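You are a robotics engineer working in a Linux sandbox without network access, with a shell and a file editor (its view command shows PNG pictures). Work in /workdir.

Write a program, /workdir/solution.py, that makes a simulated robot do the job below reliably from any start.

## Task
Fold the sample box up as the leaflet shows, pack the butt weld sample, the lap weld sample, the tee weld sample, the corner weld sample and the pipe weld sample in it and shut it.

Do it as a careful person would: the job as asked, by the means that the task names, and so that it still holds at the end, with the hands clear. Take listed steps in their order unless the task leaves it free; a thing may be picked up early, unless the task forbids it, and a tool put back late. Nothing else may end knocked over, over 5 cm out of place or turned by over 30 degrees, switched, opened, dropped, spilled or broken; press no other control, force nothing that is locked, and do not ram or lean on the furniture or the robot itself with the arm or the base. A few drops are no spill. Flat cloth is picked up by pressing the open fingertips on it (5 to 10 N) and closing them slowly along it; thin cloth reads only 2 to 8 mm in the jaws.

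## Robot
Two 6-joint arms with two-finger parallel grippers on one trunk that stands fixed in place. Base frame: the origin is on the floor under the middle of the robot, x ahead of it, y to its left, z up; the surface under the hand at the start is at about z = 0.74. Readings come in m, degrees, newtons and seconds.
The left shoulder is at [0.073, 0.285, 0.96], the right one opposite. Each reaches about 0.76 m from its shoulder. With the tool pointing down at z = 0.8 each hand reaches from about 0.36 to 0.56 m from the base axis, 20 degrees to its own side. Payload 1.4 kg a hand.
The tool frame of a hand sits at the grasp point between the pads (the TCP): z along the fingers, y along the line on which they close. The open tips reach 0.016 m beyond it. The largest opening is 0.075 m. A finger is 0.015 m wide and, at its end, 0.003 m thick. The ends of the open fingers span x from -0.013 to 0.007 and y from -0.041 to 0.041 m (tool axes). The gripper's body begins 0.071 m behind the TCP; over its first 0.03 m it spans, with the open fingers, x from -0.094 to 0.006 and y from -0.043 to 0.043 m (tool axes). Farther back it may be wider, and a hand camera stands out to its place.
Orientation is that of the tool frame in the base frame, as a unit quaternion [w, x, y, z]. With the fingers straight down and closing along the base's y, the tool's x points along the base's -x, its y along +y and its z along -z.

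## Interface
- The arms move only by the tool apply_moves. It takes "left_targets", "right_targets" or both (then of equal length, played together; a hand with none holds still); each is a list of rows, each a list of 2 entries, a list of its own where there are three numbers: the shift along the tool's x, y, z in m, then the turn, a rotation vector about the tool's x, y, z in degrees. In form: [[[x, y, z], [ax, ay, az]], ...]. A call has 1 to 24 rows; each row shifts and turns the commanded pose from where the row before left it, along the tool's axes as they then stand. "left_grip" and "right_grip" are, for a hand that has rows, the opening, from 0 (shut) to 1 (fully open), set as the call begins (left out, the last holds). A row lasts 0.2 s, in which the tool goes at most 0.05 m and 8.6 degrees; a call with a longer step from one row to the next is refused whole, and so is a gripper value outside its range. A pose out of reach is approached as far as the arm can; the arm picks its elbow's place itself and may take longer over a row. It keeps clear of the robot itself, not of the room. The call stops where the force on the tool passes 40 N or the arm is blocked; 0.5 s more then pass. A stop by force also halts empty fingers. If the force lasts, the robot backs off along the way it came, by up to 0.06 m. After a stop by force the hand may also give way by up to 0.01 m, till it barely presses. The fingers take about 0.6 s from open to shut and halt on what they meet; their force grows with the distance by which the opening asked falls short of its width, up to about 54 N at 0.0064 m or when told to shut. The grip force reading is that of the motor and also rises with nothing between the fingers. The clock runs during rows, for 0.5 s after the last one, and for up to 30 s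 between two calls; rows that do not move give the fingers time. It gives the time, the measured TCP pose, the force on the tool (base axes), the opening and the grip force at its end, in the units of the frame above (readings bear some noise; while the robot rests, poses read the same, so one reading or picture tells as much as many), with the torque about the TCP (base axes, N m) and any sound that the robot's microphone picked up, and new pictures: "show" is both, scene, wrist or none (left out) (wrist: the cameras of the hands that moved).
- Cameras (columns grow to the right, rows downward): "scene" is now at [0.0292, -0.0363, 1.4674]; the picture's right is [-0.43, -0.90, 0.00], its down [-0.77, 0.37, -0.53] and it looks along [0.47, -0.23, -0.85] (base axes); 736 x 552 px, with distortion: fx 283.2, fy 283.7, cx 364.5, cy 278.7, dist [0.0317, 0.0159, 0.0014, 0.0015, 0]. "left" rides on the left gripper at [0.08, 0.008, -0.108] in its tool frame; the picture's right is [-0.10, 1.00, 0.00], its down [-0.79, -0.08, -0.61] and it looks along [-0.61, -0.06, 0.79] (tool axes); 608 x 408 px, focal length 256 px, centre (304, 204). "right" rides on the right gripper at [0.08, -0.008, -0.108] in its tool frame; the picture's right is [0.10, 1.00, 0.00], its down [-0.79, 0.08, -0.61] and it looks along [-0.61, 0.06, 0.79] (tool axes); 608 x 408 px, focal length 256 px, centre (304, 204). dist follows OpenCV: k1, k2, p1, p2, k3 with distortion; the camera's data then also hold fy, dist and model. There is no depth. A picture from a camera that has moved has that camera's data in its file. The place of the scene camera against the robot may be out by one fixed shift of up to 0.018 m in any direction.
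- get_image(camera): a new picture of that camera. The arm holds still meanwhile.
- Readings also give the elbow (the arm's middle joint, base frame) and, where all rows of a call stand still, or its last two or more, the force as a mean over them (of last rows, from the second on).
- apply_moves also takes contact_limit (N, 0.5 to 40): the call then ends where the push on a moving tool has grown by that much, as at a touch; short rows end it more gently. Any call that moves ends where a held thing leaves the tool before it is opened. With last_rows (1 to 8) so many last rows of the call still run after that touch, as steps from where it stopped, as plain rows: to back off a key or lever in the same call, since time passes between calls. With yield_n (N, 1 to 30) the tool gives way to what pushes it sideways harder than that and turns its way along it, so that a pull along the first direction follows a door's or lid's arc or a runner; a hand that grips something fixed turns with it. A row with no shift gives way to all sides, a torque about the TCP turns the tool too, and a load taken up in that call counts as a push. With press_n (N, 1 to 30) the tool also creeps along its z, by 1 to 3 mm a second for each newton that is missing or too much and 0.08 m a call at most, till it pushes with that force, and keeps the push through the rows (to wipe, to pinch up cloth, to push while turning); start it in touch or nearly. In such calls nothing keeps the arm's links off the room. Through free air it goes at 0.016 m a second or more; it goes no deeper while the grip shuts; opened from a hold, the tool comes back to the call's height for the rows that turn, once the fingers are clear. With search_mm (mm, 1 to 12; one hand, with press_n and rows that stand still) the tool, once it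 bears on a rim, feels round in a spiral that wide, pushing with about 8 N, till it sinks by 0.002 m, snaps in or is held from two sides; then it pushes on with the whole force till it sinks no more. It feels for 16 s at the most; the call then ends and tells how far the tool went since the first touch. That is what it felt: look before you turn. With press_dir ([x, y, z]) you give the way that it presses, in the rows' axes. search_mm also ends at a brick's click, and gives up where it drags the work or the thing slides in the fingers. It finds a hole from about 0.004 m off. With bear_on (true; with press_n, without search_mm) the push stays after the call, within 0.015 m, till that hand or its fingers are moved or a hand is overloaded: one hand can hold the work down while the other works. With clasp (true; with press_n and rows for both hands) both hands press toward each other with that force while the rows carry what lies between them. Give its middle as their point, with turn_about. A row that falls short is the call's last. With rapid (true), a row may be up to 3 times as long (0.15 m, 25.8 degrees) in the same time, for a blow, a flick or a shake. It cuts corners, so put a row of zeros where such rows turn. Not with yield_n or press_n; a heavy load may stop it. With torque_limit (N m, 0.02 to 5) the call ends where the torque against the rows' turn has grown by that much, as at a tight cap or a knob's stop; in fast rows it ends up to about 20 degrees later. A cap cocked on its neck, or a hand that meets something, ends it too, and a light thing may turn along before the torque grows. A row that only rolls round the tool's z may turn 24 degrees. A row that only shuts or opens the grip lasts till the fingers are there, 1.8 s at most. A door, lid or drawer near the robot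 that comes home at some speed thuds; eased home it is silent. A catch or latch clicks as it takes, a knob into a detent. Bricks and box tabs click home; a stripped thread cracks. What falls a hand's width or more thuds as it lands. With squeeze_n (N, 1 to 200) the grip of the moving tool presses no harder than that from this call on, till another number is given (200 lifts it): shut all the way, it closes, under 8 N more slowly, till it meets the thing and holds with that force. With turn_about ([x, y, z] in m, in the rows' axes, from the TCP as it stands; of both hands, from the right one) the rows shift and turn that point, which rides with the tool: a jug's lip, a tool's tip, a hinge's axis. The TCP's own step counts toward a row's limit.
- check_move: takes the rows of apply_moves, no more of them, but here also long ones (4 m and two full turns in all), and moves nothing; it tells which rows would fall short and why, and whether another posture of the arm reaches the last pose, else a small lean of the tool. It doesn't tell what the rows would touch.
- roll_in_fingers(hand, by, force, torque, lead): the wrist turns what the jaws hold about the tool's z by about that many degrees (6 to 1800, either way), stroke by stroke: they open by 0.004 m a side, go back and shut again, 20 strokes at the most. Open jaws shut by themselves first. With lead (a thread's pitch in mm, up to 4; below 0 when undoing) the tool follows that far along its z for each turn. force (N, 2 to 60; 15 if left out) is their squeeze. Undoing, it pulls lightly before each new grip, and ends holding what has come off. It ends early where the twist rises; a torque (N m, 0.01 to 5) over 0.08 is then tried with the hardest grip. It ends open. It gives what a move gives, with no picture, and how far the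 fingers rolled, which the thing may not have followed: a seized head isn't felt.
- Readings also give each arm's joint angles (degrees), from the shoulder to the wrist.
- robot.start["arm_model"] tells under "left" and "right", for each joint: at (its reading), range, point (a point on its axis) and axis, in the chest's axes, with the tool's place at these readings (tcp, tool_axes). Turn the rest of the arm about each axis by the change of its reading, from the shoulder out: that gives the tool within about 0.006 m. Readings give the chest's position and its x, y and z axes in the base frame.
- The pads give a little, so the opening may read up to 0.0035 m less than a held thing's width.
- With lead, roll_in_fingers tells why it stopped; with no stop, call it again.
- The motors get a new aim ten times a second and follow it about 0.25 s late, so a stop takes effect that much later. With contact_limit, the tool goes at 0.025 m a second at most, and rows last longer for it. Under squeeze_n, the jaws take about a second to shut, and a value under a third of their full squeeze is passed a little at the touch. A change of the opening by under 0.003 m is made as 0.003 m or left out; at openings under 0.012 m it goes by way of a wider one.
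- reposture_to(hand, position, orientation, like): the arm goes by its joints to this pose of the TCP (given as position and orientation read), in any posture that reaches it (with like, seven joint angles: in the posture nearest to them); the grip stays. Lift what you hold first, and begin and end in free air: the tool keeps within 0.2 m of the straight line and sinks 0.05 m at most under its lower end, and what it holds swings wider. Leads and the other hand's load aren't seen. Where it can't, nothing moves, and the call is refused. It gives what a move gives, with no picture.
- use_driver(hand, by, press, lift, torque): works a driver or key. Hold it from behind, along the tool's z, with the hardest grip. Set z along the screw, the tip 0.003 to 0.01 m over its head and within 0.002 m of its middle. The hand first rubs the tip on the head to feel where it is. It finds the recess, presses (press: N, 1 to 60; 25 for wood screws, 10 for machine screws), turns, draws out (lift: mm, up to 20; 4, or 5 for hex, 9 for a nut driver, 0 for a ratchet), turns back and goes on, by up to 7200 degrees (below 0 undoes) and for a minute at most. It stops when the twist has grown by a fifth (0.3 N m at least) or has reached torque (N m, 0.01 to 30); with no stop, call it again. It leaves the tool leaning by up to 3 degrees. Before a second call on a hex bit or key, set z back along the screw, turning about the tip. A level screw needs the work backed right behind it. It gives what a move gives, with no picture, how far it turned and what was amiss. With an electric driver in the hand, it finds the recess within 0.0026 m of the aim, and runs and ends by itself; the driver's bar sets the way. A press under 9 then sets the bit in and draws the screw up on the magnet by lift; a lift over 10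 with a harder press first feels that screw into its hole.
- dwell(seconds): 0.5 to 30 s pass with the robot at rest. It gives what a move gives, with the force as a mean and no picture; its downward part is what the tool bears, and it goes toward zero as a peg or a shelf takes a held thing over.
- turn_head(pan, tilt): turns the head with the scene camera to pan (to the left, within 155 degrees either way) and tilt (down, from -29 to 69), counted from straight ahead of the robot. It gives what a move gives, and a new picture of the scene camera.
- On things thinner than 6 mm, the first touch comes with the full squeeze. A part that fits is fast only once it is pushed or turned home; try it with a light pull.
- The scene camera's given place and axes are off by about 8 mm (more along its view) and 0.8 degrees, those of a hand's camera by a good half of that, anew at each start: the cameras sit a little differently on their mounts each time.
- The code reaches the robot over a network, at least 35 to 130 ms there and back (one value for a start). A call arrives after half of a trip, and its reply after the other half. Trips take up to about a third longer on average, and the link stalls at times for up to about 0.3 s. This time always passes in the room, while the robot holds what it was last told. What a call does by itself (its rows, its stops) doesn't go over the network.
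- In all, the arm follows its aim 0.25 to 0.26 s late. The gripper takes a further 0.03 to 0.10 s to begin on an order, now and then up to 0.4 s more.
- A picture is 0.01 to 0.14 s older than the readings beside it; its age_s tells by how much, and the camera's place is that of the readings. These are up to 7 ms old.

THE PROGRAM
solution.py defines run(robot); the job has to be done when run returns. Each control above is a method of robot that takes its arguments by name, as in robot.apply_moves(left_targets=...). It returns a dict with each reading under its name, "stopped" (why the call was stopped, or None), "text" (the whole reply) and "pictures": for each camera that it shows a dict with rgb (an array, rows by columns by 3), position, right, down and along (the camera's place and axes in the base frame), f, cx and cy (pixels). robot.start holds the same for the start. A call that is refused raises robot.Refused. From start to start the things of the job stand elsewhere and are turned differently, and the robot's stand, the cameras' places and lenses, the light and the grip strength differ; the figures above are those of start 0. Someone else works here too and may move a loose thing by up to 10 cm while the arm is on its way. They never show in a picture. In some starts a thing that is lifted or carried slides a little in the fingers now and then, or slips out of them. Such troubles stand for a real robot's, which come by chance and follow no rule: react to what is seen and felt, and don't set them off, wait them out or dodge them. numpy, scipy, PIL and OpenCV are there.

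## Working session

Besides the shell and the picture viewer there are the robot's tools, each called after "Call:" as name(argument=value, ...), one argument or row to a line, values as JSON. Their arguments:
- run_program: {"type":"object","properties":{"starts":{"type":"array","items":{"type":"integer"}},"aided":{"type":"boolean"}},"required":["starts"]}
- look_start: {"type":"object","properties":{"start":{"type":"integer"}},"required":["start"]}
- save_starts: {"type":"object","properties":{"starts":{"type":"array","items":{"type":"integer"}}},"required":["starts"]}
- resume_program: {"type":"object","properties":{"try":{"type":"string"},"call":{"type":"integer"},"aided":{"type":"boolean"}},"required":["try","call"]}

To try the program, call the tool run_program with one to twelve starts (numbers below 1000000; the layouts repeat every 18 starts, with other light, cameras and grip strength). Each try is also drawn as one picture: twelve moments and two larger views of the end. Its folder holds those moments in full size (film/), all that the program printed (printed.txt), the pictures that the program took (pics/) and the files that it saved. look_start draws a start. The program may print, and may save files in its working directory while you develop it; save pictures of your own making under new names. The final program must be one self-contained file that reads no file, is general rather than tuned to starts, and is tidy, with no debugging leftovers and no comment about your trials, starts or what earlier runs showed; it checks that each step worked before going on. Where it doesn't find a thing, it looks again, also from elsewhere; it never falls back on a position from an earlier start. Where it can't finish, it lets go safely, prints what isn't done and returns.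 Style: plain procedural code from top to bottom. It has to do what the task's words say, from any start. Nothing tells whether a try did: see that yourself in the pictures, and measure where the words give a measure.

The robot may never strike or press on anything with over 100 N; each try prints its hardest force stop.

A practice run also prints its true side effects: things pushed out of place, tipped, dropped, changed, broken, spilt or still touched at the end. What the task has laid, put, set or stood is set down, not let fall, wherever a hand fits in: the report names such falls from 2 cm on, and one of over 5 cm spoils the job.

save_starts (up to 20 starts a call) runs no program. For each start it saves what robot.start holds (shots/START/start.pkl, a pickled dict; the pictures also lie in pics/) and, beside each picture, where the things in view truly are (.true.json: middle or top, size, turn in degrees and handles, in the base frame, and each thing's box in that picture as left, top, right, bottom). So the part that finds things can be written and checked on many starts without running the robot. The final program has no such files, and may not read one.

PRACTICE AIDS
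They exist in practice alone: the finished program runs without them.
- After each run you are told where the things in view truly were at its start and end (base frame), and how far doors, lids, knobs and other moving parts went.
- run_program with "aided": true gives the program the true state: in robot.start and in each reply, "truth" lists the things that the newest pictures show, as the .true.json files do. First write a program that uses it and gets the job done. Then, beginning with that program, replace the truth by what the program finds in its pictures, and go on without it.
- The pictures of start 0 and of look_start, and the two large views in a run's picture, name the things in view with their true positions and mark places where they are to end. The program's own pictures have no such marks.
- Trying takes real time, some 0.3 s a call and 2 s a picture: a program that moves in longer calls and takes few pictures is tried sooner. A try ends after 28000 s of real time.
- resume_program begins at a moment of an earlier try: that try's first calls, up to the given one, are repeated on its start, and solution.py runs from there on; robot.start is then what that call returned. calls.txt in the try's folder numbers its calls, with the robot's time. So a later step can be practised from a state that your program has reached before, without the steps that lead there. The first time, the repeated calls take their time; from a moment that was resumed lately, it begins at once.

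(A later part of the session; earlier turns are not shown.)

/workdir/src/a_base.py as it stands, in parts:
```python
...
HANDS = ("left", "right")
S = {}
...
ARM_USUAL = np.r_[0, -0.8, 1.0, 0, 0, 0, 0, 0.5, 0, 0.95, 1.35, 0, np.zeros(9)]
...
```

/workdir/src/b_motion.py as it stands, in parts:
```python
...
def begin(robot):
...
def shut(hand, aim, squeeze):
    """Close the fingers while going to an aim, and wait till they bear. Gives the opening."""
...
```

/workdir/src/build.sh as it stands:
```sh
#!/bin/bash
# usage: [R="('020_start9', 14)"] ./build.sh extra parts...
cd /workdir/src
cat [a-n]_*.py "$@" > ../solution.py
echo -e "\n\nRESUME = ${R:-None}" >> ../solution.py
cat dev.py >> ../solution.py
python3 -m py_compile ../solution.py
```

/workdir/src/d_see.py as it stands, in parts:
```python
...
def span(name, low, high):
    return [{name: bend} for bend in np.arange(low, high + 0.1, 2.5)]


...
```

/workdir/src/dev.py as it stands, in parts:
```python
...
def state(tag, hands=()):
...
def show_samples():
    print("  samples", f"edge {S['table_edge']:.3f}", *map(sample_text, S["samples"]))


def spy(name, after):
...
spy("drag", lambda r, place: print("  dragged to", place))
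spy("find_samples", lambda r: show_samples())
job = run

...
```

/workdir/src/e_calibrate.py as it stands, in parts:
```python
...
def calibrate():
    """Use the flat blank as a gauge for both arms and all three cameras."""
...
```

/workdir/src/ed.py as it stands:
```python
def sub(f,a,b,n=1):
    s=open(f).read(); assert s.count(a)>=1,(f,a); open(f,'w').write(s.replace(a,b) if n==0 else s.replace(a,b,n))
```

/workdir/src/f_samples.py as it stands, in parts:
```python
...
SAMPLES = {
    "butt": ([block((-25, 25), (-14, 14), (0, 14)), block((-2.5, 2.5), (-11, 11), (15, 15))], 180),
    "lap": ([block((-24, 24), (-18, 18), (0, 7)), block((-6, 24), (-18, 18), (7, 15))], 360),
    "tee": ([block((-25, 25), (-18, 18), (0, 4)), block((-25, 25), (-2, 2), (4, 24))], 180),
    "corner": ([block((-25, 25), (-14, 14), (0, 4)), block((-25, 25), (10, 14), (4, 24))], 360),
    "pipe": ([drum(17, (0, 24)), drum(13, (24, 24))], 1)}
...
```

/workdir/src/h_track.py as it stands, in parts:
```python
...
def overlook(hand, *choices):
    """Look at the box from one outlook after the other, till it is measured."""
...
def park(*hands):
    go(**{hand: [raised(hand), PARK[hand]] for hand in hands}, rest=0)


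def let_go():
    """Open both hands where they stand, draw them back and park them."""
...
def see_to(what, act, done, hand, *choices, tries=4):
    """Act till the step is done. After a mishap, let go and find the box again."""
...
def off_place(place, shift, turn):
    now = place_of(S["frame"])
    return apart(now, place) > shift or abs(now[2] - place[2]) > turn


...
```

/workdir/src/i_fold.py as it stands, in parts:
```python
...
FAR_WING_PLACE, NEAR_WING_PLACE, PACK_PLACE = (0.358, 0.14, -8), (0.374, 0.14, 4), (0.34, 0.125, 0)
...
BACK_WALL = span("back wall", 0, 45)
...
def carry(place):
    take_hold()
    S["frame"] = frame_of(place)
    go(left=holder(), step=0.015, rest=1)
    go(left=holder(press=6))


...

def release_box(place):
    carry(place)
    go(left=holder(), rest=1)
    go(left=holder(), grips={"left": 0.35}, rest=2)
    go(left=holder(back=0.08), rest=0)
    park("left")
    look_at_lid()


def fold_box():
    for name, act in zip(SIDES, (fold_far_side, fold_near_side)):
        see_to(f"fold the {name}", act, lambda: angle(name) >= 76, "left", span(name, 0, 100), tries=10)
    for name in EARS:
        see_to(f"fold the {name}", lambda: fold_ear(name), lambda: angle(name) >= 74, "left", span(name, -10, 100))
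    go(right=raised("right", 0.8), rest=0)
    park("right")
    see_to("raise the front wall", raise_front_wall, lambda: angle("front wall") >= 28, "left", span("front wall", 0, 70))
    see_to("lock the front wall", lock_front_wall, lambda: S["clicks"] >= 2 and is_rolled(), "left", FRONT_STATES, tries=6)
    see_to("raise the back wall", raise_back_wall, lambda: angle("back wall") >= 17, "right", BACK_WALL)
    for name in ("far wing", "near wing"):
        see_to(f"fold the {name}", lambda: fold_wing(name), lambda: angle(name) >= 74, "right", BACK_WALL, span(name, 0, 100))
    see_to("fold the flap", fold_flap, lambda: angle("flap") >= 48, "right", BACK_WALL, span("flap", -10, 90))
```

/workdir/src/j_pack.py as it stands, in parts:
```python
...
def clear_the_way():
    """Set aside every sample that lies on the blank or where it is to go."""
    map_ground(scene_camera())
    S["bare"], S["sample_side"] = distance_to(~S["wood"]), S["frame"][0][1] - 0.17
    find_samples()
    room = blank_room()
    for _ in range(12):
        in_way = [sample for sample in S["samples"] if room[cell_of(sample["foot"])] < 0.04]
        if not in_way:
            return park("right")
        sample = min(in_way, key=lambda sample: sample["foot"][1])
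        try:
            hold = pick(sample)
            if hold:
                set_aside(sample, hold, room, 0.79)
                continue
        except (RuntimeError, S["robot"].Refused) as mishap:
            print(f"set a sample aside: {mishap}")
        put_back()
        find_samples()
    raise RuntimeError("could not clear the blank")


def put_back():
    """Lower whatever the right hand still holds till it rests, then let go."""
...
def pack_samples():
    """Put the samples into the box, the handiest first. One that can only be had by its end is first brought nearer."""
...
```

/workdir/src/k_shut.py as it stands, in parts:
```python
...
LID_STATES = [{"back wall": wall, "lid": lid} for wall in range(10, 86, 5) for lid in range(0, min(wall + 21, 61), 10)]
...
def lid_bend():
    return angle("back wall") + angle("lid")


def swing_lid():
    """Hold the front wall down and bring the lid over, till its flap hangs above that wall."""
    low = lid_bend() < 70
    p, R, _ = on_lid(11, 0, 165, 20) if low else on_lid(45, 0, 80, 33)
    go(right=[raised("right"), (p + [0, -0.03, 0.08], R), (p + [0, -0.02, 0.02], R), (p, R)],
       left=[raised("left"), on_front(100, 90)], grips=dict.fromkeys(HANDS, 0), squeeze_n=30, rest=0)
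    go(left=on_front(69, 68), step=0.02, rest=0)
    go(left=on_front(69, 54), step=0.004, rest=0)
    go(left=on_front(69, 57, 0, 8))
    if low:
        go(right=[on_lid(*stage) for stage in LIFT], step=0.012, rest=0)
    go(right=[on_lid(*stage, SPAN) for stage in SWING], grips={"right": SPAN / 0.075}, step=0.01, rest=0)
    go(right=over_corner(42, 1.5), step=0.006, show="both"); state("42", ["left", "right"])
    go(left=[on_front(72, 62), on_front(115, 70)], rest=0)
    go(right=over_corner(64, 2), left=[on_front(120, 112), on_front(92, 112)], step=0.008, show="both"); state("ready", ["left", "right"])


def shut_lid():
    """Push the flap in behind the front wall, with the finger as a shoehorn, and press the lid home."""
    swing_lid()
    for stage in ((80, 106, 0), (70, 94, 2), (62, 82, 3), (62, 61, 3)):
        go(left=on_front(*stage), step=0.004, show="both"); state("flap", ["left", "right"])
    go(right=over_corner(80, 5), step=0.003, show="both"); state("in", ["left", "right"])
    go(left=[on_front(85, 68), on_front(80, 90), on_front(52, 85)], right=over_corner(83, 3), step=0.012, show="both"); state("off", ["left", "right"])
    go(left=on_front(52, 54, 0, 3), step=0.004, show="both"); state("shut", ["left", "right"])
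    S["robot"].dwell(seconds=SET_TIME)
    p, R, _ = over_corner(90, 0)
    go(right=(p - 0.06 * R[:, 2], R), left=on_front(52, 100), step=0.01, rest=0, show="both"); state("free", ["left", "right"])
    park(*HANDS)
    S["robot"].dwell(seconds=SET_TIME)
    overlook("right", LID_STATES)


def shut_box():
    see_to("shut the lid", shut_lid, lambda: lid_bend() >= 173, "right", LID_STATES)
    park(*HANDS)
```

```bash
cd /workdir/src; for r in 056 057; do sed -E 's/ Fside.*//; s/frontW.*backW/backW/' ../runs/${r}_start9/printed.txt | head -22 | cut -c1-150; done
```

```text
[r ok 145/0.52] #5 t=869 box=(344,134,-2.6) err=(4,2,0.4) backW=48/51 lid=53 flap=48
[42] #11 t=883 box=(344,134,-2.6) err=(4,2,0.4) backW=48/83 lid=53 flap=48
      l tip=[-3.8 69.3 56.5] aim=[-0. 69. 57.] rot=[0.1 0.6 0.2] F=[-0.2  2.4 12.5] w=0.0 m=45
      r tip=[ -2.7 -58.2  66.8] aim=[ -0. -55.  73.] rot=[-0.8  0.6 -0.1] F=[-1.7 -2.2  0.2] w=0.0724 m=47
[ready] #13 t=887 box=(344,134,-2.6) err=(4,2,0.4) backW=48/89 lid=53/64 flap=48
      l tip=[ -0.8  91.6 111.8] aim=[ -0.  92. 112.] rot=[-0.4  0.2 -0. ] F=[ 1.2  0.6 -0.4] w=0.0003 m=51
      r tip=[ -1.6 -48.5  58.7] aim=[ -0. -47.  62.] rot=[-0.2 -0.1  0.1] F=[-1.4 -2.1  1.7] w=0.0724 m=59
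[flap] #14 t=889 box=(344,134,-2.6) err=(4,2,0.4) backW=48/89 lid=53/65 flap=48
      l tip=[ -1.7  79.7 104.5] aim=[  0.  80. 106.] rot=[-0.4  0.4 -0.2] F=[-0.8  1.1  0.7] w=0.0003 m=50
      r tip=[ -1.6 -48.5  58.6] aim=[ -0. -47.  62.] rot=[-0.2 -0.2  0.2] F=[-1.5 -2.   1.1] w=0.0724 m=59
[flap] #15 t=891 box=(344,134,-2.6) err=(4,2,0.4) backW=48/85 lid=53/71 flap=48/63
      l tip=[-3.6 66.2 94.3] aim=[ 0. 70. 94.] rot=[-0.9  0.7 -0.3] F=[-0.2  1.8  1.8] w=0.0003 m=48
      r tip=[ -1.6 -50.   56.9] aim=[ -0. -47.  62.] rot=[-0.8 -0.1 -0. ] F=[-0.7 -1.5  0.7] w=0.0724 m=59
[flap] #16 t=893 box=(344,134,-2.6) err=(4,2,0.4) backW=48/85 lid=53/73 flap=48/94
      l tip=[-3.4 57.1 84.3] aim=[ 0. 62. 82.] rot=[-1.4  0.6 -0.3] F=[0.4 3.2 2.4] w=0.0 m=47
      r tip=[ -1.5 -49.9  55.9] aim=[ -0. -47.  62.] rot=[-0.9 -0.1 -0. ] F=[-0.5 -1.9  0.1] w=0.0724 m=59
[flap] #17 t=895 box=(344,134,-2.6) err=(4,3,0.4) backW=48/86 lid=53/81 flap=48/101
      l tip=[-3.5 57.1 61.8] aim=[ 0. 62. 61.] rot=[-1.4  1.  -0.3] F=[-0.4  3.8  1.4] w=0.0 m=45
      r tip=[ -1.4 -50.2  55.5] aim=[ -0. -47.  62.] rot=[-1.2 -0.1 -0. ] F=[-0.  -1.2  0.5] w=0.0724 m=59
[in] #18 t=897 box=(344,134,-2.6) err=(4,4,0.4) backW=48/87 lid=53/83 flap=48/97
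      l tip=[-3.7 59.4 58. ] aim=[ 0. 62. 61.] rot=[-0.6  0.9 -0.1] F=[-0.2  3.6 -1. ] w=0.0 m=45
      r tip=[ -2.3 -51.5  46.2] aim=[  0. -44.  50.] rot=[-1.   0.5 -0. ] F=[-0.6 -3.4  5.6] w=0.0724 m=66
[r ok 208/0.46] #5 t=823 box=(343,129,-2.0) err=(4,2,0.0) backW=17/21 lid=2/-1 flap=59
[42] #12 t=842 box=(343,129,-2.0) err=(4,3,0.0) backW=17/90 lid=2/37 flap=59
      l tip=[-4.4 68.9 56.4] aim=[ 0. 69. 57.] rot=[ 0.2  0.9 -0.1] F=[ 0.3  1.7 12.9] w=0.0 m=44
      r tip=[ -0.2 -57.   72.3] aim=[  0. -55.  73.] rot=[ 0.1 -0.4  0.1] F=[-1.6 -3.1  1.6] w=0.0721 m=46
[ready] #14 t=847 box=(343,129,-2.0) err=(4,2,0.0) backW=17/90 lid=2/62 flap=59
      l tip=[ -1.9  91.5 111.7] aim=[ -0.  92. 112.] rot=[0.  0.4 0. ] F=[2.1 0.1 0.8] w=0.0003 m=50
      r tip=[ -0.5 -48.3  60. ] aim=[ -0. -47.  62.] rot=[ 0.1 -0.1  0.2] F=[-1.8 -2.6  1.4] w=0.0721 m=59
[flap] #15 t=848 box=(343,129,-2.0) err=(4,2,0.0) backW=17/90 lid=2/62 flap=59
      l tip=[ -1.8  78.6 104.6] aim=[ -0.  80. 106.] rot=[-0.3  0.2 -0.1] F=[-1.4  0.3  1.3] w=0.0003 m=49
      r tip=[ -0.5 -48.2  59.9] aim=[ -0. -47.  62.] rot=[ 0.1 -0.1  0.2] F=[-1.1 -1.6  2.9] w=0.0721 m=59
[flap] #16 t=850 box=(343,129,-2.0) err=(4,2,0.0) backW=17/90 lid=2/62 flap=59/80
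      l tip=[-2.8 66.2 94.7] aim=[ 0. 70. 94.] rot=[-0.9  0.5  0. ] F=[-1.   2.4  1.2] w=0.0003 m=47
      r tip=[ -0.4 -48.2  59.7] aim=[ -0. -47.  62.] rot=[-0.  -0.3  0.2] F=[-1.2 -2.   2.4] w=0.0721 m=59
[flap] #17 t=852 box=(343,129,-2.0) err=(4,2,0.0) backW=17/86 lid=2/70 flap=59/96
      l tip=[-3.3 56.9 83.5] aim=[-0. 62. 82.] rot=[-1.1  0.7 -0.4] F=[-0.2  2.6  1.6] w=0.0 m=46
      r tip=[ -1.1 -50.4  58. ] aim=[ -0. -47.  62.] rot=[-0.8 -0.1 -0.1] F=[-0.9 -3.1  2. ] w=0.0721 m=59
[flap] #18 t=854 box=(343,129,-2.0) err=(4,3,0.0) backW=17/86 lid=2/75 flap=59/103
      l tip=[-2.9 56.4 63.5] aim=[-0. 62. 61.] rot=[-1.2  0.5 -0.3] F=[0.3 3.3 2.2] w=0.0 m=44
      r tip=[ -2.1 -50.1  56.1] aim=[ -0. -47.  62.] rot=[-1.2  0.  -0. ] F=[-0.9  0.2  0.8] w=0.0721 m=59
[in] #19 t=856 box=(343,129,-2.0) err=(4,3,0.0) backW=17/90 lid=2/77 flap=59/106
      l tip=[-3.8 59.3 58. ] aim=[-0. 62. 61.] rot=[-0.2  0.8  0. ] F=[-0.   3.1 -1. ] w=0.0 m=44
      r tip=[ -2.3 -47.1  48.6] aim=[ -0. -44.  50.] rot=[-0.1  0.3  0.2] F=[-1.2 -2.9  5.7] w=0.0721 m=66
```

```bash
cd /workdir/src; python3 - <<'E'
import re
from ed import sub
s=open('k_shut.py').read()
s=re.sub(r', show="both"\); state\(.*\)\n', ')\n', s)
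open('k_shut.py','w').write(s)
sub('k_shut.py','''def shut_box():
    see_to(''','''def shut_box():
    see_to("find the box", look_at_lid, lambda: "right" in S["last"].get("pictures", {}), "right", BACK_WALL)
    see_to(''')
sub('j_pack.py','''        except (RuntimeError, S["robot"].Refused) as mishap:
            print(f"pack a sample: {mishap}")
            put_back()
            S["samples"] = []
    park("right")''','''        except (RuntimeError, S["robot"].Refused) as mishap:
            print(f"pack a sample: {mishap}")
            put_back()
            S["samples"] = []
    park("right")''')
E
cat > z_run.py <<'E'


def measure_arms():
    for pan in (0, -15, 15):
        try:
            park(*HANDS)
            S["robot"].turn_head(pan=pan, tilt=65)
            return calibrate()
        except (RuntimeError, S["robot"].Refused) as mishap:
            print(f"measure the arms: {mishap}")
            S["errors"] = dict.fromkeys(HANDS, ARM_USUAL)
            let_go()
    raise RuntimeError("could not measure the arms against the blank")


def run(robot):
    begin(robot)
    undone = ["folding the box", "packing the samples", "shutting the box"]
    try:
        measure_arms()
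        clear_the_way()
        fold_box()
        undone.remove("folding the box")
        pack_samples()
        if len(S["packed"]) == len(SAMPLES):
            undone.remove("packing the samples")
        shut_box()
        undone.remove("shutting the box")
    except (RuntimeError, robot.Refused) as mishap:
        print(f"Stopped: {mishap}.")
        put_back()
    print(f"Not done: {', '.join(undone)} ({len(S['packed'])} samples are in)." if undone else "The box is folded, packed and shut.")
E
python3 - <<'E'
from ed import sub
sub('i_fold.py','''"right", BACK_WALL, span("flap", -10, 90))
''','''"right", BACK_WALL, span("flap", -10, 90))
    see_to("set the box ready", release_box, lambda: S["last"]["left_width"] > 0.008 and not off_place(PACK_PLACE, 0.02, 9), "right", BACK_WALL)
''')
sub('i_fold.py','''def release_box(place):
    carry(place)''','''def release_box():
    carry(PACK_PLACE)''')
sub('k_shut.py','''    see_to("find the box", look_at_lid, lambda: "right" in S["last"].get("pictures", {}), "right", BACK_WALL)
    see_to("shut the lid", shut_lid, lambda: lid_bend() >= 173, "right", LID_STATES)''','''    see_to("shut the lid", shut_lid, lambda: lid_bend() >= 173, "right", LID_STATES)''')
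sub('k_shut.py','''    low = lid_bend() < 70
''','''    overlook("right", LID_STATES)
    low = lid_bend() < 70
''')
sub('dev.py','''spy("find_samples", lambda r: show_samples())''','''spy("find_samples", lambda r: show_samples())
spy("calibrate", lambda r: state("cal"))''')
E
cat k_shut.py | sed -n 28,70p; ./build.sh z_run.py
```

```text
def lid_bend():
    return angle("back wall") + angle("lid")


def swing_lid():
    """Hold the front wall down and bring the lid over, till its flap hangs above that wall."""
    overlook("right", LID_STATES)
    low = lid_bend() < 70
    p, R, _ = on_lid(11, 0, 165, 20) if low else on_lid(45, 0, 80, 33)
    go(right=[raised("right"), (p + [0, -0.03, 0.08], R), (p + [0, -0.02, 0.02], R), (p, R)],
       left=[raised("left"), on_front(100, 90)], grips=dict.fromkeys(HANDS, 0), squeeze_n=30, rest=0)
    go(left=on_front(69, 68), step=0.02, rest=0)
    go(left=on_front(69, 54), step=0.004, rest=0)
    go(left=on_front(69, 57, 0, 8))
    if low:
        go(right=[on_lid(*stage) for stage in LIFT], step=0.012, rest=0)
    go(right=[on_lid(*stage, SPAN) for stage in SWING], grips={"right": SPAN / 0.075}, step=0.01, rest=0)
    go(right=over_corner(42, 1.5), step=0.006)
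    go(left=[on_front(72, 62), on_front(115, 70)], rest=0)
    go(right=over_corner(64, 2), left=[on_front(120, 112), on_front(92, 112)], step=0.008)


def shut_lid():
    """Push the flap in behind the front wall, with the finger as a shoehorn, and press the lid home."""
    swing_lid()
    for stage in ((80, 106, 0), (70, 94, 2), (62, 82, 3), (62, 61, 3)):
        go(left=on_front(*stage), step=0.004)
    go(right=over_corner(80, 5), step=0.003)
    go(left=[on_front(85, 68), on_front(80, 90), on_front(52, 85)], right=over_corner(83, 3), step=0.012)
    go(left=on_front(52, 54, 0, 3), step=0.004)
    S["robot"].dwell(seconds=SET_TIME)
    p, R, _ = over_corner(90, 0)
    go(right=(p - 0.06 * R[:, 2], R), left=on_front(52, 100), step=0.01, rest=0)
    park(*HANDS)
    S["robot"].dwell(seconds=SET_TIME)
    overlook("right", LID_STATES)


def shut_box():
    see_to("shut the lid", shut_lid, lambda: lid_bend() >= 173, "right", LID_STATES)
    park(*HANDS)
```

```bash
cd /workdir/runs; for d in 054_start9 054_start16 055_start9 055_start16 056_start9 057_start9; do echo $d $(stat -c '%y' $d | cut -c12-19) first $(ls -tr --time-style=+%H:%M:%S -l $d/pics | sed -n 2p | awk '{print $6}') last $(ls -t --time-style=+%H:%M:%S -l $d | sed -n 2p | awk '{print $6}') $(ls $d/pics | wc -l); done; ls -l --time-style=+%H:%M:%S ../src/*.py ../v/a.png | awk '{print $6,$7}' | sort | tail -14; du -sh /workdir/runs; df -h /workdir | tail -1
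```

```text
054_start9 22:57:45 first 00:00:00 last 22:57:45 128
054_start16 22:57:22 first 00:00:00 last 22:57:22 144
055_start9 23:34:55 first 00:00:00 last 23:34:55 316
055_start16 23:33:40 first 00:00:00 last 23:33:40 218
056_start9 00:00:52 first 00:00:00 last 00:00:52 52
057_start9 00:21:50 first 00:00:00 last 00:21:50 54
22:25:30 ../src/ed.py
22:42:10 ../src/a_base.py
22:42:10 ../src/b_motion.py
22:58:00 ../src/v1.py
22:58:33 ../src/dry.py
22:59:12 ../src/d_see.py
22:59:12 ../src/t8.py
23:01:29 ../src/g_pick.py
23:01:29 ../src/x2.py
23:37:44 ../v/a.png
23:38:08 ../src/t9.py
23:40:45 ../src/h_track.py
23:40:45 ../src/t10.py
23:40:45 ../src/x4.py
4.2G	/workdir/runs
/dev/vda        252G  5.6G   76G   7% /
```

Call:
run_program(
  starts=[0,1,2,4,6,7,8,10,12,13,14,17],
  aided=true,
)

```text
start 0: the program ran to its end; ended at 853 s after 375 calls; force stops 0; side effects: none; picture: runs/058_start0/film.png
truly, at the start (base frame, m): sample box middle [0.34, -0.038, 0.741], turned 155.0 degrees; butt weld sample middle [0.723, -0.484, 0.748], turned -42.0 degrees; sample box inside top [0.34, -0.04, 0.743], turned 155.0 degrees; lap weld sample middle [0.331, -0.57, 0.748], turned -30.0 degrees; tee weld sample middle [0.303, -0.447, 0.752], turned -143.0 degrees; corner weld sample middle [0.612, -0.419, 0.752], turned 144.0 degrees; pipe weld sample middle [0.527, -0.523, 0.762], turned -166.0 degrees; sample box right side middle [0.234, 0.012, 0.741], turned to -0.0 degrees (shut 90.0, open 0.0); sample box right back ear middle [0.191, -0.078, 0.741], turned to 0.0 degrees (shut 90.0, open 0.0); sample box back wall middle [0.297, -0.129, 0.741], turned to -0.0 degrees (shut 90.0, open 0.0); sample box right front ear middle [0.276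, 0.102, 0.741], turned to -0.0 degrees (shut 90.0, open 0.0); sample box front wall middle [0.383, 0.053, 0.741], turned to -0.0 degrees (shut 90.0, open 0.0); sample box wall top middle [0.396, 0.08, 0.741], turned to -0.0 degrees (shut 90.0, open 0.0); sample box inner wall middle [0.409, 0.106, 0.741], turned to -0.0 degrees (shut 90.0, open 0.0); sample box left side middle [0.447, -0.089, 0.741], turned to -0.0 degrees (shut 90.0, open 0.0); sample box right lid wing middle [0.158, -0.173, 0.741], turned to 0.0 degrees (shut 90.0, open 0.0)
truly, at the end (base frame, m): sample box middle [0.357, 0.139, 0.741], turned 172.0 degrees; butt weld sample middle [0.723, -0.484, 0.748], turned -42.0 degrees; sample box inside top [0.357, 0.137, 0.743], turned 172.0 degrees; lap weld sample middle [0.331, -0.57, 0.748], turned -30.0 degrees; tee weld sample middle [0.303, -0.447, 0.752], turned -143.0 degrees; corner weld sample middle [0.612, -0.419, 0.752], turned 144.0 degrees; pipe weld sample middle [0.527, -0.523, 0.762], turned -166.0 degrees; sample box wall top middle [0.367, 0.21, 0.795], turned to 80.1 degrees (shut 90.0, open 0.0); sample box lid flap middle [0.321, -0.127, 0.828], turned to -1.3 degrees (shut 90.0, open 0.0); sample box front wall middle [0.367, 0.213, 0.768], turned to 89.5 degrees (shut 90.0, open 0.0); sample box inner wall middle [0.366, 0.206, 0.77], turned to 99.0 degrees (shut 90.0, open 0.0); sample box right side middle [0.266, 0.151, 0.768], turned to 89.7 degrees (shut 90.0, open 0.0); stop pin middle [0.5, 0.34, 0.774], turned -90.0 degrees; stop pin middle [0.5, 0.396, 0.774], turned -90.0 degrees; sample box left front ear middle [0.429, 0.201, 0.769], turned to 89.6 degrees (shut 90.0, open 0.0); stop pin middle [0.5, 0.284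, 0.774], turned -90.0 degrees
truly, parts that move: sample box right side turns from 90 (shut) to 0 (open) degrees: -0 at the start, -0 to 140.4 on the way, 89.7 at the end; sample box right back ear turns from 90 (shut) to 0 (open) degrees: 0 at the start, -11.9 to 145.6 on the way, 83.9 at the end; sample box back wall turns from 90 (shut) to 0 (open) degrees: -0 at the start, -1.6 to 63.6 on the way, 25.2 at the end; sample box right front ear turns from 90 (shut) to 0 (open) degrees: -0 at the start, -11.9 to 145.4 on the way, 89.6 at the end; sample box front wall turns from 90 (shut) to 0 (open) degrees: -0 at the start, -0 to 90.6 on the way, 89.5 at the end; sample box wall top turns from 90 (shut) to 0 (open) degrees: -0 at the start, -0 to 97.7 on the way, 80.1 at the end; sample box inner wall turns from 90 (shut) to 0 (open) degrees: -0 at the start, -0 to 117.6 on the way, 99 at the end; sample box left side turns from 90 (shut) to 0 (open) degrees: -0 at the start, -0 to 145.1 on the way, 88.7 at the end
219/0.61] #179 t=429 box=(332,136,-0.2) err=(-5,1,-0.4) Fside=83 Ffe=0/-4 Fbe=0/-7 Nside=81
[l ok 192/0.68] #188 t=454 box=(335,137,0.3) err=(-2,2,-0.2) Fside=85 Ffe=0/-4 Fbe=82 Nside=81
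[l ok 279/0.65] #197 t=478 box=(335,136,0.1) err=(-2,1,-0.3) Fside=86 Ffe=0/-4 Fbe=82 Nside=82 Nbe=81/84
[l ok 187/0.71] #206 t=501 box=(332,137,0.6) err=(-5,2,-0.1) Fside=85 Ffe=84 Fbe=82 Nside=85 Nbe=81/84
[l ok 276/0.68] #215 t=525 box=(332,136,0.8) err=(-4,-0,-0.1) Fside=87 Ffe=84 Fbe=82 Nside=86/82 Nfe=89/84 Nbe=81/84
[l ok 227/0.66] #228 t=561 box=(352,138,-0.2) err=(-3,2,-0.2) frontW=37 Fside=86 Ffe=84 Fbe=82 Nside=84/81 Nfe=89/83 Nbe=81
[l ok 169/0.48] #253 t=607 box=(346,141,0.2) err=(-6,3,0.2) frontW=24/90 top=0/70 innerW=0/108 Fside=89 Ffe=84/90 Fbe=82 Nside=92 Nfe=89 Nbe=81
[l ok 227/0.60] #278 t=655 box=(343,141,0.1) err=(-5,1,0.1) frontW=89 top=68/76 innerW=108/103 Fside=88 Ffe=84/90 Fbe=82 Nside=91 Nfe=89 Nbe=81
[l ok 223/0.59] #286 t=671 box=(342,141,-0.1) err=(-6,-1,-0.1) frontW=89 top=68/78 innerW=109/101 Fside=88 Ffe=84/90 Fbe=82 Nside=91 Nfe=89 Nbe=81
heard 290 click, click
[l ok 235/0.67] #293 t=686 box=(343,141,-0.2) err=(-5,0,-0.2) frontW=88 top=70/80 innerW=106/99 Fside=89 Ffe=84/90 Fbe=82 Nside=91 Nfe=89 Nbe=81
[r ok 250/0.59] #304 t=716 box=(361,138,-8.7) err=(2,-2,-0.7) frontW=88 top=70/80 innerW=106/99 backW=25 Fside=89 Ffe=84/90 Fbe=82 Nside=90 Nfe=89 Nbe=81/84
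[r ok 131/0.50] #313 t=742 box=(361,141,-8.3) err=(1,-0,-1.3) frontW=88 top=70/80 innerW=106/99 backW=26 Fside=89 Fwing=5/87 Ffe=84/90 Fbe=82 Nside=90 Nfe=89 Nbe=81/84
fold the far wing: the fingers missed the card
[r ok 137/0.53] #328 t=770 box=(360,141,-8.4) err=(1,-0,-1.4) frontW=88 top=70/80 innerW=106/99 backW=26 Fside=90 Fwing=7/87 Ffe=84/90 Fbe=82 Nside=90 Nfe=89 Nbe=81/84
[r ok 237/0.56] #334 t=783 box=(360,138,-8.0) err=(1,-1,-1.0) frontW=88 top=70/80 innerW=106/99 backW=24 Fside=89 Fwing=7/87 Ffe=84/90 Fbe=82 Nside=90 Nfe=89 Nbe=81/84
fold the far wing: the fingers missed the card
[r ok 132/0.50] #351 t=812 box=(361,139,-9.0) err=(2,-1,-1.0) frontW=88 top=70/80 innerW=106/99 backW=25 Fside=89 Fwing=5/87 Ffe=84/90 Fbe=82 Nside=90 Nfe=89 Nbe=81/84
[r ok 244/0.58] #357 t=825 box=(358,138,-8.0) err=(1,-1,-1.0) frontW=88 top=70/80 innerW=106/99 backW=24 Fside=89 Fwing=5/87 Ffe=84/90 Fbe=82 Nside=90 Nfe=89 Nbe=81/84
fold the far wing: the fingers missed the card
Stopped: could not fold the far wing.
Not done: folding the box, packing the samples, shutting the box (0 samples are in).

start 1: the program ran to its end; ended at 727 s after 300 calls; force stops 0; side effects: none; picture: runs/058_start1/film.png
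truly, at the start (base frame, m): sample box middle [0.29, 0.193, 0.741], turned 170.0 degrees; butt weld sample middle [0.601, -0.318, 0.754], turned -21.0 degrees; sample box inside top [0.29, 0.191, 0.743], turned 170.0 degrees; lap weld sample middle [0.341, -0.248, 0.748], turned 13.0 degrees; tee weld sample middle [0.567, -0.23, 0.762], turned 55.0 degrees; corner weld sample middle [0.27, -0.306, 0.752], turned 3.0 degrees; pipe weld sample middle [0.478, -0.154, 0.752], turned 86.0 degrees; sample box lid middle [0.256, 0.0, 0.741], turned to -0.0 degrees (shut 90.0, open 0.0); sample box back wall middle [0.273, 0.094, 0.741], turned to -0.0 degrees (shut 90.0, open 0.0); sample box left lid wing middle [0.361, -0.022, 0.741], turned to 0.0 degrees (shut 90.0, open 0.0); sample box left back ear middle [0.389, 0.074, 0.741], turned to 0.0 degrees (shut 90.0, open 0.0); sample box lid flap middle [0.24, -0.09, 0.741], turned to 0.0 degrees (shut 90.0, open 0.0); sample box left side middle [0.407, 0.172, 0.741], turned to -0.0 degrees (shut 90.0, open 0.0); sample box right side middle [0.174, 0.214, 0.741], turned to -0.0 degrees (shut 90.0, open 0.0); locking pin middle [0.488, 0.225, 0.769], turned 0.0 degrees; sample box front wall middle [0.308, 0.292, 0.741], turned to -0.0 degrees (shut 90.0, open 0.0)
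truly, at the end (base frame, m): sample box middle [0.363, 0.141, 0.741], turned 172.0 degrees; butt weld sample middle [0.601, -0.318, 0.754], turned -21.0 degrees; sample box inside top [0.363, 0.139, 0.743], turned 172.0 degrees; lap weld sample middle [0.341, -0.248, 0.748], turned 13.0 degrees; tee weld sample middle [0.567, -0.23, 0.762], turned 55.0 degrees; corner weld sample middle [0.27, -0.306, 0.752], turned 3.0 degrees; pipe weld sample middle [0.555, -0.131, 0.752], turned 86.0 degrees; sample box wall top middle [0.373, 0.211, 0.795], turned to 80.0 degrees (shut 90.0, open 0.0); sample box lid flap middle [0.325, -0.125, 0.827], turned to -1.3 degrees (shut 90.0, open 0.0); sample box front wall middle [0.373, 0.215, 0.768], turned to 89.6 degrees (shut 90.0, open 0.0); sample box inner wall middle [0.372, 0.208, 0.77], turned to 99.2 degrees (shut 90.0, open 0.0); sample box right side middle [0.272, 0.154, 0.768], turned to 89.5 degrees (shut 90.0, open 0.0); locking pin middle [0.489, 0.225, 0.769], turned 2.0 degrees; sample box lid middle [0.337, -0.043, 0.791], turned to -0.7 degrees (shut 90.0, open 0.0); sample box right back ear middle [0.291, 0.077, 0.768], turned to 84.1 degrees (shut 90.0, open 0.0); sample box right lid wing middle [0.231, -0.031, 0.793], turned to 0.6 degrees (shut 90.0, open 0.0)
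truly, parts that move: sample box lid turns from 90 (shut) to 0 (open) degrees: -0 at the start, -1.4 to 2.1 on the way, -0.7 at the end; sample box back wall turns from 90 (shut) to 0 (open) degrees: -0 at the start, -2 to 63.5 on the way, 24.4 at the end; sample box left lid wing turns from 90 (shut) to 0 (open) degrees: 0 at the start, 0 to 150.1 on the way, 89.3 at the end; sample box left back ear turns from 90 (shut) to 0 (open) degrees: 0 at the start, -20.9 to 140.5 on the way, 81.4 at the end; sample box lid flap turns from 90 (shut) to 0 (open) degrees: 0 at the start, -13.7 to 1.8 on the way, -1.3 at the end; sample box left side turns from 90 (shut) to 0 (open) degrees: -0 at the start, -0 to 145.4 on the way, 88.7 at the end; sample box right side turns from 90 (shut) to 0 (open) degrees: -0 at the start, -0 to 140.7 on the way, 89.5 at the end; sample box front wall turns from 90 (shut) to 0 (open) degrees: -0 at the start, -0.1 to 90.5 on the way, 89.6 at the end
86 Ffe=0/-7 Fbe=0/-8 Nside=23/18
[l ok 269/0.81] #123 t=308 box=(373,142,-0.4) err=(-7,2,0.6) Fside=85 Ffe=0/-7 Fbe=0/-8 Nside=39
[l ok 234/0.81] #124 t=311 box=(373,143,-0.5) err=(-7,3,0.5) Fside=86 Ffe=0/-7 Fbe=0/-8 Nside=39
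[l ok 274/0.75] #133 t=329 box=(339,121,-0.1) err=(-7,2,-0.1) Fside=85 Ffe=0/-5 Fbe=0/-8 Nside=70
[r ok 156/0.61] #135 t=338 box=(339,121,0.1) err=(-7,2,0.3) Fside=85 Ffe=0/-5 Fbe=0/-8 Nside=69
[r ok 130/0.58] #144 t=358 box=(335,131,-0.3) err=(-5,-1,-0.1) Fside=85 Ffe=0/-5 Fbe=0/-8 Nside=82
[l ok 221/0.63] #148 t=370 box=(333,132,-0.2) err=(-7,-0,0.0) Fside=84 Ffe=0/-5 Fbe=0/-8 Nside=82
[l ok 194/0.69] #157 t=396 box=(334,134,0.4) err=(-6,2,0.6) Fside=84 Ffe=0/-5 Fbe=81 Nside=82
[l ok 302/0.69] #166 t=420 box=(334,133,0.2) err=(-6,1,0.4) Fside=82 Ffe=0/-5 Fbe=81 Nside=83 Nbe=82/84
[l ok 218/0.84] #175 t=443 box=(333,134,0.6) err=(-7,2,0.8) Fside=86 Ffe=84 Fbe=81 Nside=85 Nbe=82/84
[l ok 275/0.68] #184 t=468 box=(333,133,0.2) err=(-7,1,0.4) Fside=86 Ffe=84 Fbe=81 Nside=83 Nfe=87/84 Nbe=82/84
[l ok 221/0.68] #197 t=504 box=(355,136,-0.2) err=(-5,1,0.8) frontW=37 Fside=86 Ffe=84 Fbe=81 Nside=82 Nfe=87/83 Nbe=82
[l ok 173/0.52] #222 t=552 box=(353,137,0.1) err=(-9,1,1.1) frontW=89 top=67/70 innerW=110 Fside=87 Ffe=84/90 Fbe=81 Nside=90 Nfe=87 Nbe=82
heard 227 click, click
[l ok 215/0.59] #230 t=569 box=(353,136,0.1) err=(-9,-1,1.1) frontW=89 top=68/80 innerW=109/99 Fside=88 Ffe=84/90 Fbe=81 Nside=91 Nfe=87 Nbe=82
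[r ok 257/0.62] #241 t=599 box=(358,141,-8.3) err=(-7,0,0.7) frontW=89 top=68/80 innerW=109/99 backW=24 Fside=84/89 Ffe=84/90 Fbe=81 Nside=89 Nfe=87 Nbe=82
[r ok 138/0.53] #251 t=627 box=(356,142,-8.1) err=(-10,-0,-0.1) frontW=89 top=68/80 innerW=109/99 backW=26 Fside=86/89 Fwing=56/87 Ffe=84/90 Fbe=81 Nside=89 Nfe=87 Nbe=82
[r ok 143/0.55] #260 t=655 box=(356,142,-7.5) err=(-9,-0,0.5) frontW=89 top=68/80 innerW=109/99 backW=26 Fside=86/89 Fwing=0/89 Ffe=84/90 Fbe=81 Nside=89 Nfe=87 Nbe=82
fold the far wing: the fingers missed the card
[r ok 141/0.55] #274 t=682 box=(358,143,-8.5) err=(-9,0,0.5) frontW=89 top=68/80 innerW=109/99 backW=25 Fside=87 Fwing=1/89 Ffe=84/90 Fbe=81 Nside=89 Nfe=87 Nbe=82
[r ok 249/0.59] #280 t=696 box=(357,141,-7.9) err=(-6,0,0.1) frontW=89 top=68/80 innerW=109/99 backW=24 Fside=84/89 Fwing=1/89 Ffe=84/90 Fbe=81 Nside=89 Nfe=87 Nbe=82
fold the far wing: the fingers missed the card
Stopped: could not fold the far wing.
Not done: folding the box, packing the samples, shutting the box (0 samples are in).

start 2: the program ran to its end; ended at 1229 s after 517 calls; force stops 0; side effects: none; picture: runs/058_start2/film.png
truly, at the start (base frame, m): sample box middle [0.318, 0.052, 0.741], turned 169.0 degrees; butt weld sample middle [0.434, -0.423, 0.754], turned 55.0 degrees; sample box inside top [0.318, 0.05, 0.743], turned 169.0 degrees; lap weld sample middle [0.659, -0.429, 0.753], turned 142.0 degrees; tee weld sample middle [0.752, -0.475, 0.752], turned 72.0 degrees; corner weld sample middle [0.44, -0.549, 0.759], turned -133.0 degrees; pipe weld sample middle [0.389, -0.354, 0.752], turned -157.0 degrees; sample box back wall middle [0.3, -0.047, 0.741], turned to -0.0 degrees (shut 90.0, open 0.0); sample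 box right back ear middle [0.184, -0.024, 0.741], turned to 0.0 degrees (shut 90.0, open 0.0); sample box lid middle [0.282, -0.141, 0.741], turned to -0.0 degrees (shut 90.0, open 0.0); sample box right side middle [0.202, 0.074, 0.741], turned to -0.0 degrees (shut 90.0, open 0.0); sample box right lid wing middle [0.176, -0.124, 0.741], turned to 0.0 degrees (shut 90.0, open 0.0); sample box left back ear middle [0.416, -0.069, 0.741], turned to 0.0 degrees (shut 90.0, open 0.0); sample box left side middle [0.434, 0.03, 0.741], turned to -0.0 degrees (shut 90.0, open 0.0); sample box left lid wing middle [0.386, -0.164, 0.741], turned to 0.0 degrees (shut 90.0, open 0.0); sample box lid flap middle [0.265, -0.23, 0.741], turned to 0.0 degrees (shut 90.0, open 0.0)
truly, at the end (base frame, m): sample box middle [0.34, 0.128, 0.741], turned 178.0 degrees; sample box inside top [0.34, 0.126, 0.743], turned 178.0 degrees; tee weld sample middle [0.752, -0.475, 0.752], turned 72.0 degrees; corner weld sample middle [0.44, -0.549, 0.759], turned -133.0 degrees; sample box wall top middle [0.343, 0.198, 0.795], turned to 79.8 degrees (shut 90.0, open 0.0); sample box front wall middle [0.343, 0.202, 0.768], turned to 89.6 degrees (shut 90.0, open 0.0); sample box inner wall middle [0.343, 0.195, 0.77], turned to 99.3 degrees (shut 90.0, open 0.0); sample box lid flap middle [0.342, 0.19, 0.766], turned to 84.8 degrees (shut 90.0, open 0.0); stop pin middle [0.5, 0.384, 0.774], turned -90.0 degrees; stop pin middle [0.5, 0.44, 0.774], turned -90.0 degrees; sample box right side middle [0.249, 0.131, 0.768], turned to 89.8 degrees (shut 90.0, open 0.0); sample box lid middle [0.34, 0.12, 0.791], turned to 95.0 degrees (shut 90.0, open 0.0); sample box right lid wing middle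 [0.253, 0.126, 0.771], turned to 88.1 degrees (shut 90.0, open 0.0); stop pin middle [0.5, 0.496, 0.774], turned -90.0 degrees; sample box left lid wing middle [0.428, 0.12, 0.771], turned to 88.1 degrees (shut 90.0, open 0.0); sample box left side middle [0.432, 0.124, 0.768], turned to 89.8 degrees (shut 90.0, open 0.0)
truly, parts that move: sample box back wall turns from 90 (shut) to 0 (open) degrees: -0 at the start, -1.5 to 90.5 on the way, 87.8 at the end; sample box right back ear turns from 90 (shut) to 0 (open) degrees: 0 at the start, -10.6 to 145.5 on the way, 89.5 at the end; sample box lid turns from 90 (shut) to 0 (open) degrees: -0 at the start, -1.7 to 95 on the way, 95 at the end; sample box right side turns from 90 (shut) to 0 (open) degrees: -0 at the start, -0 to 141.2 on the way, 89.8 at the end; sample box right lid wing turns from 90 (shut) to 0 (open) degrees: 0 at the start, 0 to 146.9 on the way, 88.1 at the end; sample box left back ear turns from 90 (shut) to 0 (open) degrees: 0 at the start, -22.8 to 143.8 on the way, 89.5 at the end; sample box left side turns from 90 (shut) to 0 (open) degrees: -0 at the start, -0 to 146.1 on the way, 89.8 at the end; sample box left lid wing turns from 90 (shut) to 0 (open) degrees: 0 at the start, 0 to 150 on the way, 88.1 at the end
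 the arm was blocked; the commanded pose is now the measured one []
pack a sample: stopped in row 15 (right hand): the arm was blocked; the commanded pose is now the measured one
  samples edge -0.576 tee(746,-467,0,y72,q0.82)~10 corner(441,-542,8,y36,q0.53)~7
!! 433 stopped in row 12 (right hand): the arm was blocked; the commanded pose is now the measured one []
pack a sample: stopped in row 12 (right hand): the arm was blocked; the commanded pose is now the measured one
  samples edge -0.576 tee(745,-467,0,y72,q0.85)~10 corner(441,-541,9,y36,q0.50)~8
!! 446 stopped in row 11 (right hand): the arm was blocked; the commanded pose is now the measured one []
pack a sample: stopped in row 11 (right hand): the arm was blocked; the commanded pose is now the measured one
  samples edge -0.576 tee(745,-467,0,y72,q0.85)~10 corner(441,-541,9,y36,q0.51)~8
!! 459 stopped in row 11 (right hand): the arm was blocked (forearm on something outside); the commanded pose is now the measured one []
pack a sample: stopped in row 11 (right hand): the arm was blocked (forearm on something outside); the commanded pose is now the measured one
  samples edge -0.576 tee(746,-467,0,y72,q0.83)~10 corner(441,-542,8,y36,q0.51)~7
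!! 472 stopped in row 11 (right hand): the arm was blocked (forearm on something outside); the commanded pose is now the measured one []
pack a sample: stopped in row 11 (right hand): the arm was blocked (forearm on something outside); the commanded pose is now the measured one
  samples edge -0.576 tee(744,-466,0,y72,q0.83)~12 corner(441,-540,9,y36,q0.52)~9
!! 485 stopped in row 11 (right hand): the arm was blocked (forearm on something outside); the commanded pose is now the measured one []
pack a sample: stopped in row 11 (right hand): the arm was blocked (forearm on something outside); the commanded pose is now the measured one
[r ok 277/0.63] #494 t=1163 box=(340,126,-2.0) err=(0,2,-0.0) frontW=88 top=71/80 innerW=107/99 backW=19 flap=56/59 Fside=91 Fwing=85 Ffe=84/90 Fbe=80/83 Nside=88 Nwing=86 Nfe=89 Nbe=80/84
[r BAD 91/0.25] #515 t=1219 box=(340,126,-2.0) err=(0,-2,-0.0) frontW=88 top=71/80 innerW=107/99 backW=19/88 lid=0/95 flap=56/85 Fside=91 Fwing=85 Ffe=84/90 Fbe=80/90 Nside=88 Nwing=86 Nfe=89 Nbe=80/90
[r ok 90/0.38] #516 t=1225 box=(343,115,-2.0) err=(3,-13,0.0) frontW=88 top=71/80 innerW=107/99 backW=85/88 lid=94 flap=86 Fside=97/89 Fwing=85 Ffe=84/90 Fbe=80/90 Nside=89 Nwing=86 Nfe=89 Nbe=80/90
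Not done: packing the samples (3 samples are in).

start 4: the program ran to its end; ended at 970 s after 421 calls; force stops 2, the hardest at 40 N; side effects: none; picture: runs/058_start4/film.png
truly, at the start (base frame, m): sample box middle [0.278, 0.084, 0.741], turned 165.0 degrees; butt weld sample middle [0.446, -0.242, 0.748], turned -166.0 degrees; sample box inside top [0.277, 0.083, 0.743], turned 165.0 degrees; lap weld sample middle [0.616, -0.313, 0.748], turned 130.0 degrees; tee weld sample middle [0.289, -0.426, 0.752], turned 11.0 degrees; corner weld sample middle [0.341, -0.352, 0.752], turned 139.0 degrees; pipe weld sample middle [0.6, -0.49, 0.757], turned -57.0 degrees; sample box back wall middle [0.252, -0.013, 0.741], turned to -0.0 degrees (shut 90.0, open 0.0); sample box left back ear middle [0.366, -0.042, 0.741], turned to 0.0 degrees (shut 90.0, open 0.0); sample box lid middle [0.228, -0.105, 0.741], turned to -0.0 degrees (shut 90.0, open 0.0); sample box left side middle [0.392, 0.054, 0.741], turned to -0.0 degrees (shut 90.0, open 0.0); sample box right back ear middle [0.138, 0.018, 0.741], turned to 0.0 degrees (shut 90.0, open 0.0); sample box left lid wing middle [0.331, -0.136, 0.741], turned to 0.0 degrees (shut 90.0, open 0.0); sample box right side middle [0.163, 0.114, 0.741], turned to -0.0 degrees (shut 90.0, open 0.0); sample box front wall middle [0.303, 0.182, 0.741], turned to -0.0 degrees (shut 90.0, open 0.0); sample box lid flap middle [0.205, -0.193, 0.741], turned to 0.0 degrees (shut 90.0, open 0.0)
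truly, at the end (base frame, m): sample box middle [0.361, 0.139, 0.741], turned 172.0 degrees; butt weld sample middle [0.446, -0.242, 0.748], turned -166.0 degrees; sample box inside top [0.36, 0.138, 0.743], turned 172.0 degrees; lap weld sample middle [0.616, -0.313, 0.748], turned 130.0 degrees; tee weld sample middle [0.289, -0.426, 0.752], turned 11.0 degrees; corner weld sample middle [0.341, -0.352, 0.752], turned 139.0 degrees; pipe weld sample middle [0.6, -0.49, 0.757], turned -57.0 degrees; sample box wall top middle [0.37, 0.21, 0.795], turned to 81.8 degrees (shut 90.0, open 0.0); sample box lid flap middle [0.322, -0.133, 0.813], turned to -1.2 degrees (shut 90.0, open 0.0); stop pin middle [0.451, 0.434, 0.774], turned -88.0 degrees; sample box front wall middle [0.371, 0.213, 0.768], turned to 89.5 degrees (shut 90.0, open 0.0); sample box inner wall middle [0.37, 0.206, 0.769], turned to 97.3 degrees (shut 90.0, open 0.0); stop pin middle [0.45, 0.49, 0.774], turned -90.0 degrees; sample box right side middle [0.27, 0.152, 0.768], turned to 90.5 degrees (shut 90.0, open 0.0); clamp nut middle [0.52, 0.432, 0.762], turned -90.0 degrees; heel pin middle [0.51, 0.49, 0.765], turned -90.0 degrees
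truly, parts that move: sample box back wall turns from 90 (shut) to 0 (open) degrees: -0 at the start, -1.5 to 61 on the way, 20 at the end; sample box left back ear turns from 90 (shut) to 0 (open) degrees: 0 at the start, -21.6 to 140.2 on the way, 81.1 at the end; sample box lid turns from 90 (shut) to 0 (open) degrees: -0 at the start, -11.5 to 0.1 on the way, -0.4 at the end; sample box left side turns from 90 (shut) to 0 (open) degrees: -0 at the start, -0.1 to 145.7 on the way, 88.8 at the end; sample box right back ear turns from 90 (shut) to 0 (open) degrees: 0 at the start, -11.7 to 146.3 on the way, 84.8 at the end; sample box left lid wing turns from 90 (shut) to 0 (open) degrees: 0 at the start, 0 to 145.1 on the way, 84.1 at the end; sample box right side turns from 90 (shut) to 0 (open) degrees: -0 at the start, -0 to 140.3 on the way, 90.5 at the end; sample box front wall turns from 90 (shut) to 0 (open) degrees: -0 at the start, -0.1 to 90.6 on the way, 89.5 at the end
.5) err=(-9,0,-0.2) Fside=82 Ffe=0/-8 Fbe=80 Nside=83 Nbe=80/85
[l ok 192/0.72] #260 t=623 box=(334,138,0.8) err=(-9,1,0.1) Fside=86 Ffe=85 Fbe=80 Nside=86/82 Nbe=80/85
[l ok 264/0.67] #269 t=648 box=(333,136,0.9) err=(-9,-1,0.0) Fside=87 Ffe=85 Fbe=80 Nside=86/83 Nfe=90/84 Nbe=80/85
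[l ok 206/0.64] #282 t=684 box=(350,137,-0.1) err=(-8,-1,-0.1) frontW=37 Fside=87 Ffe=85 Fbe=80 Nside=84/81 Nfe=90/83 Nbe=80/85
[l ok 194/0.49] #307 t=732 box=(349,138,-0.3) err=(-10,2,0.7) frontW=20/90 top=59/70 innerW=49/108 Fside=89 Ffe=85/90 Fbe=80 Nside=93 Nfe=90 Nbe=80/84
!! 313 stopped in row 4 (left hand): the force on the tool passed its limit at 40 N (the readings are from after the stop); the commanded pose is now the measured one []
[l ok 234/0.67] #333 t=781 box=(356,160,0.3) err=(-10,-2,0.3) frontW=89 top=79 innerW=99/102 Fside=90 Ffe=85/90 Fbe=80 Nside=93/88 Nfe=90 Nbe=80/84
heard 337 click, click
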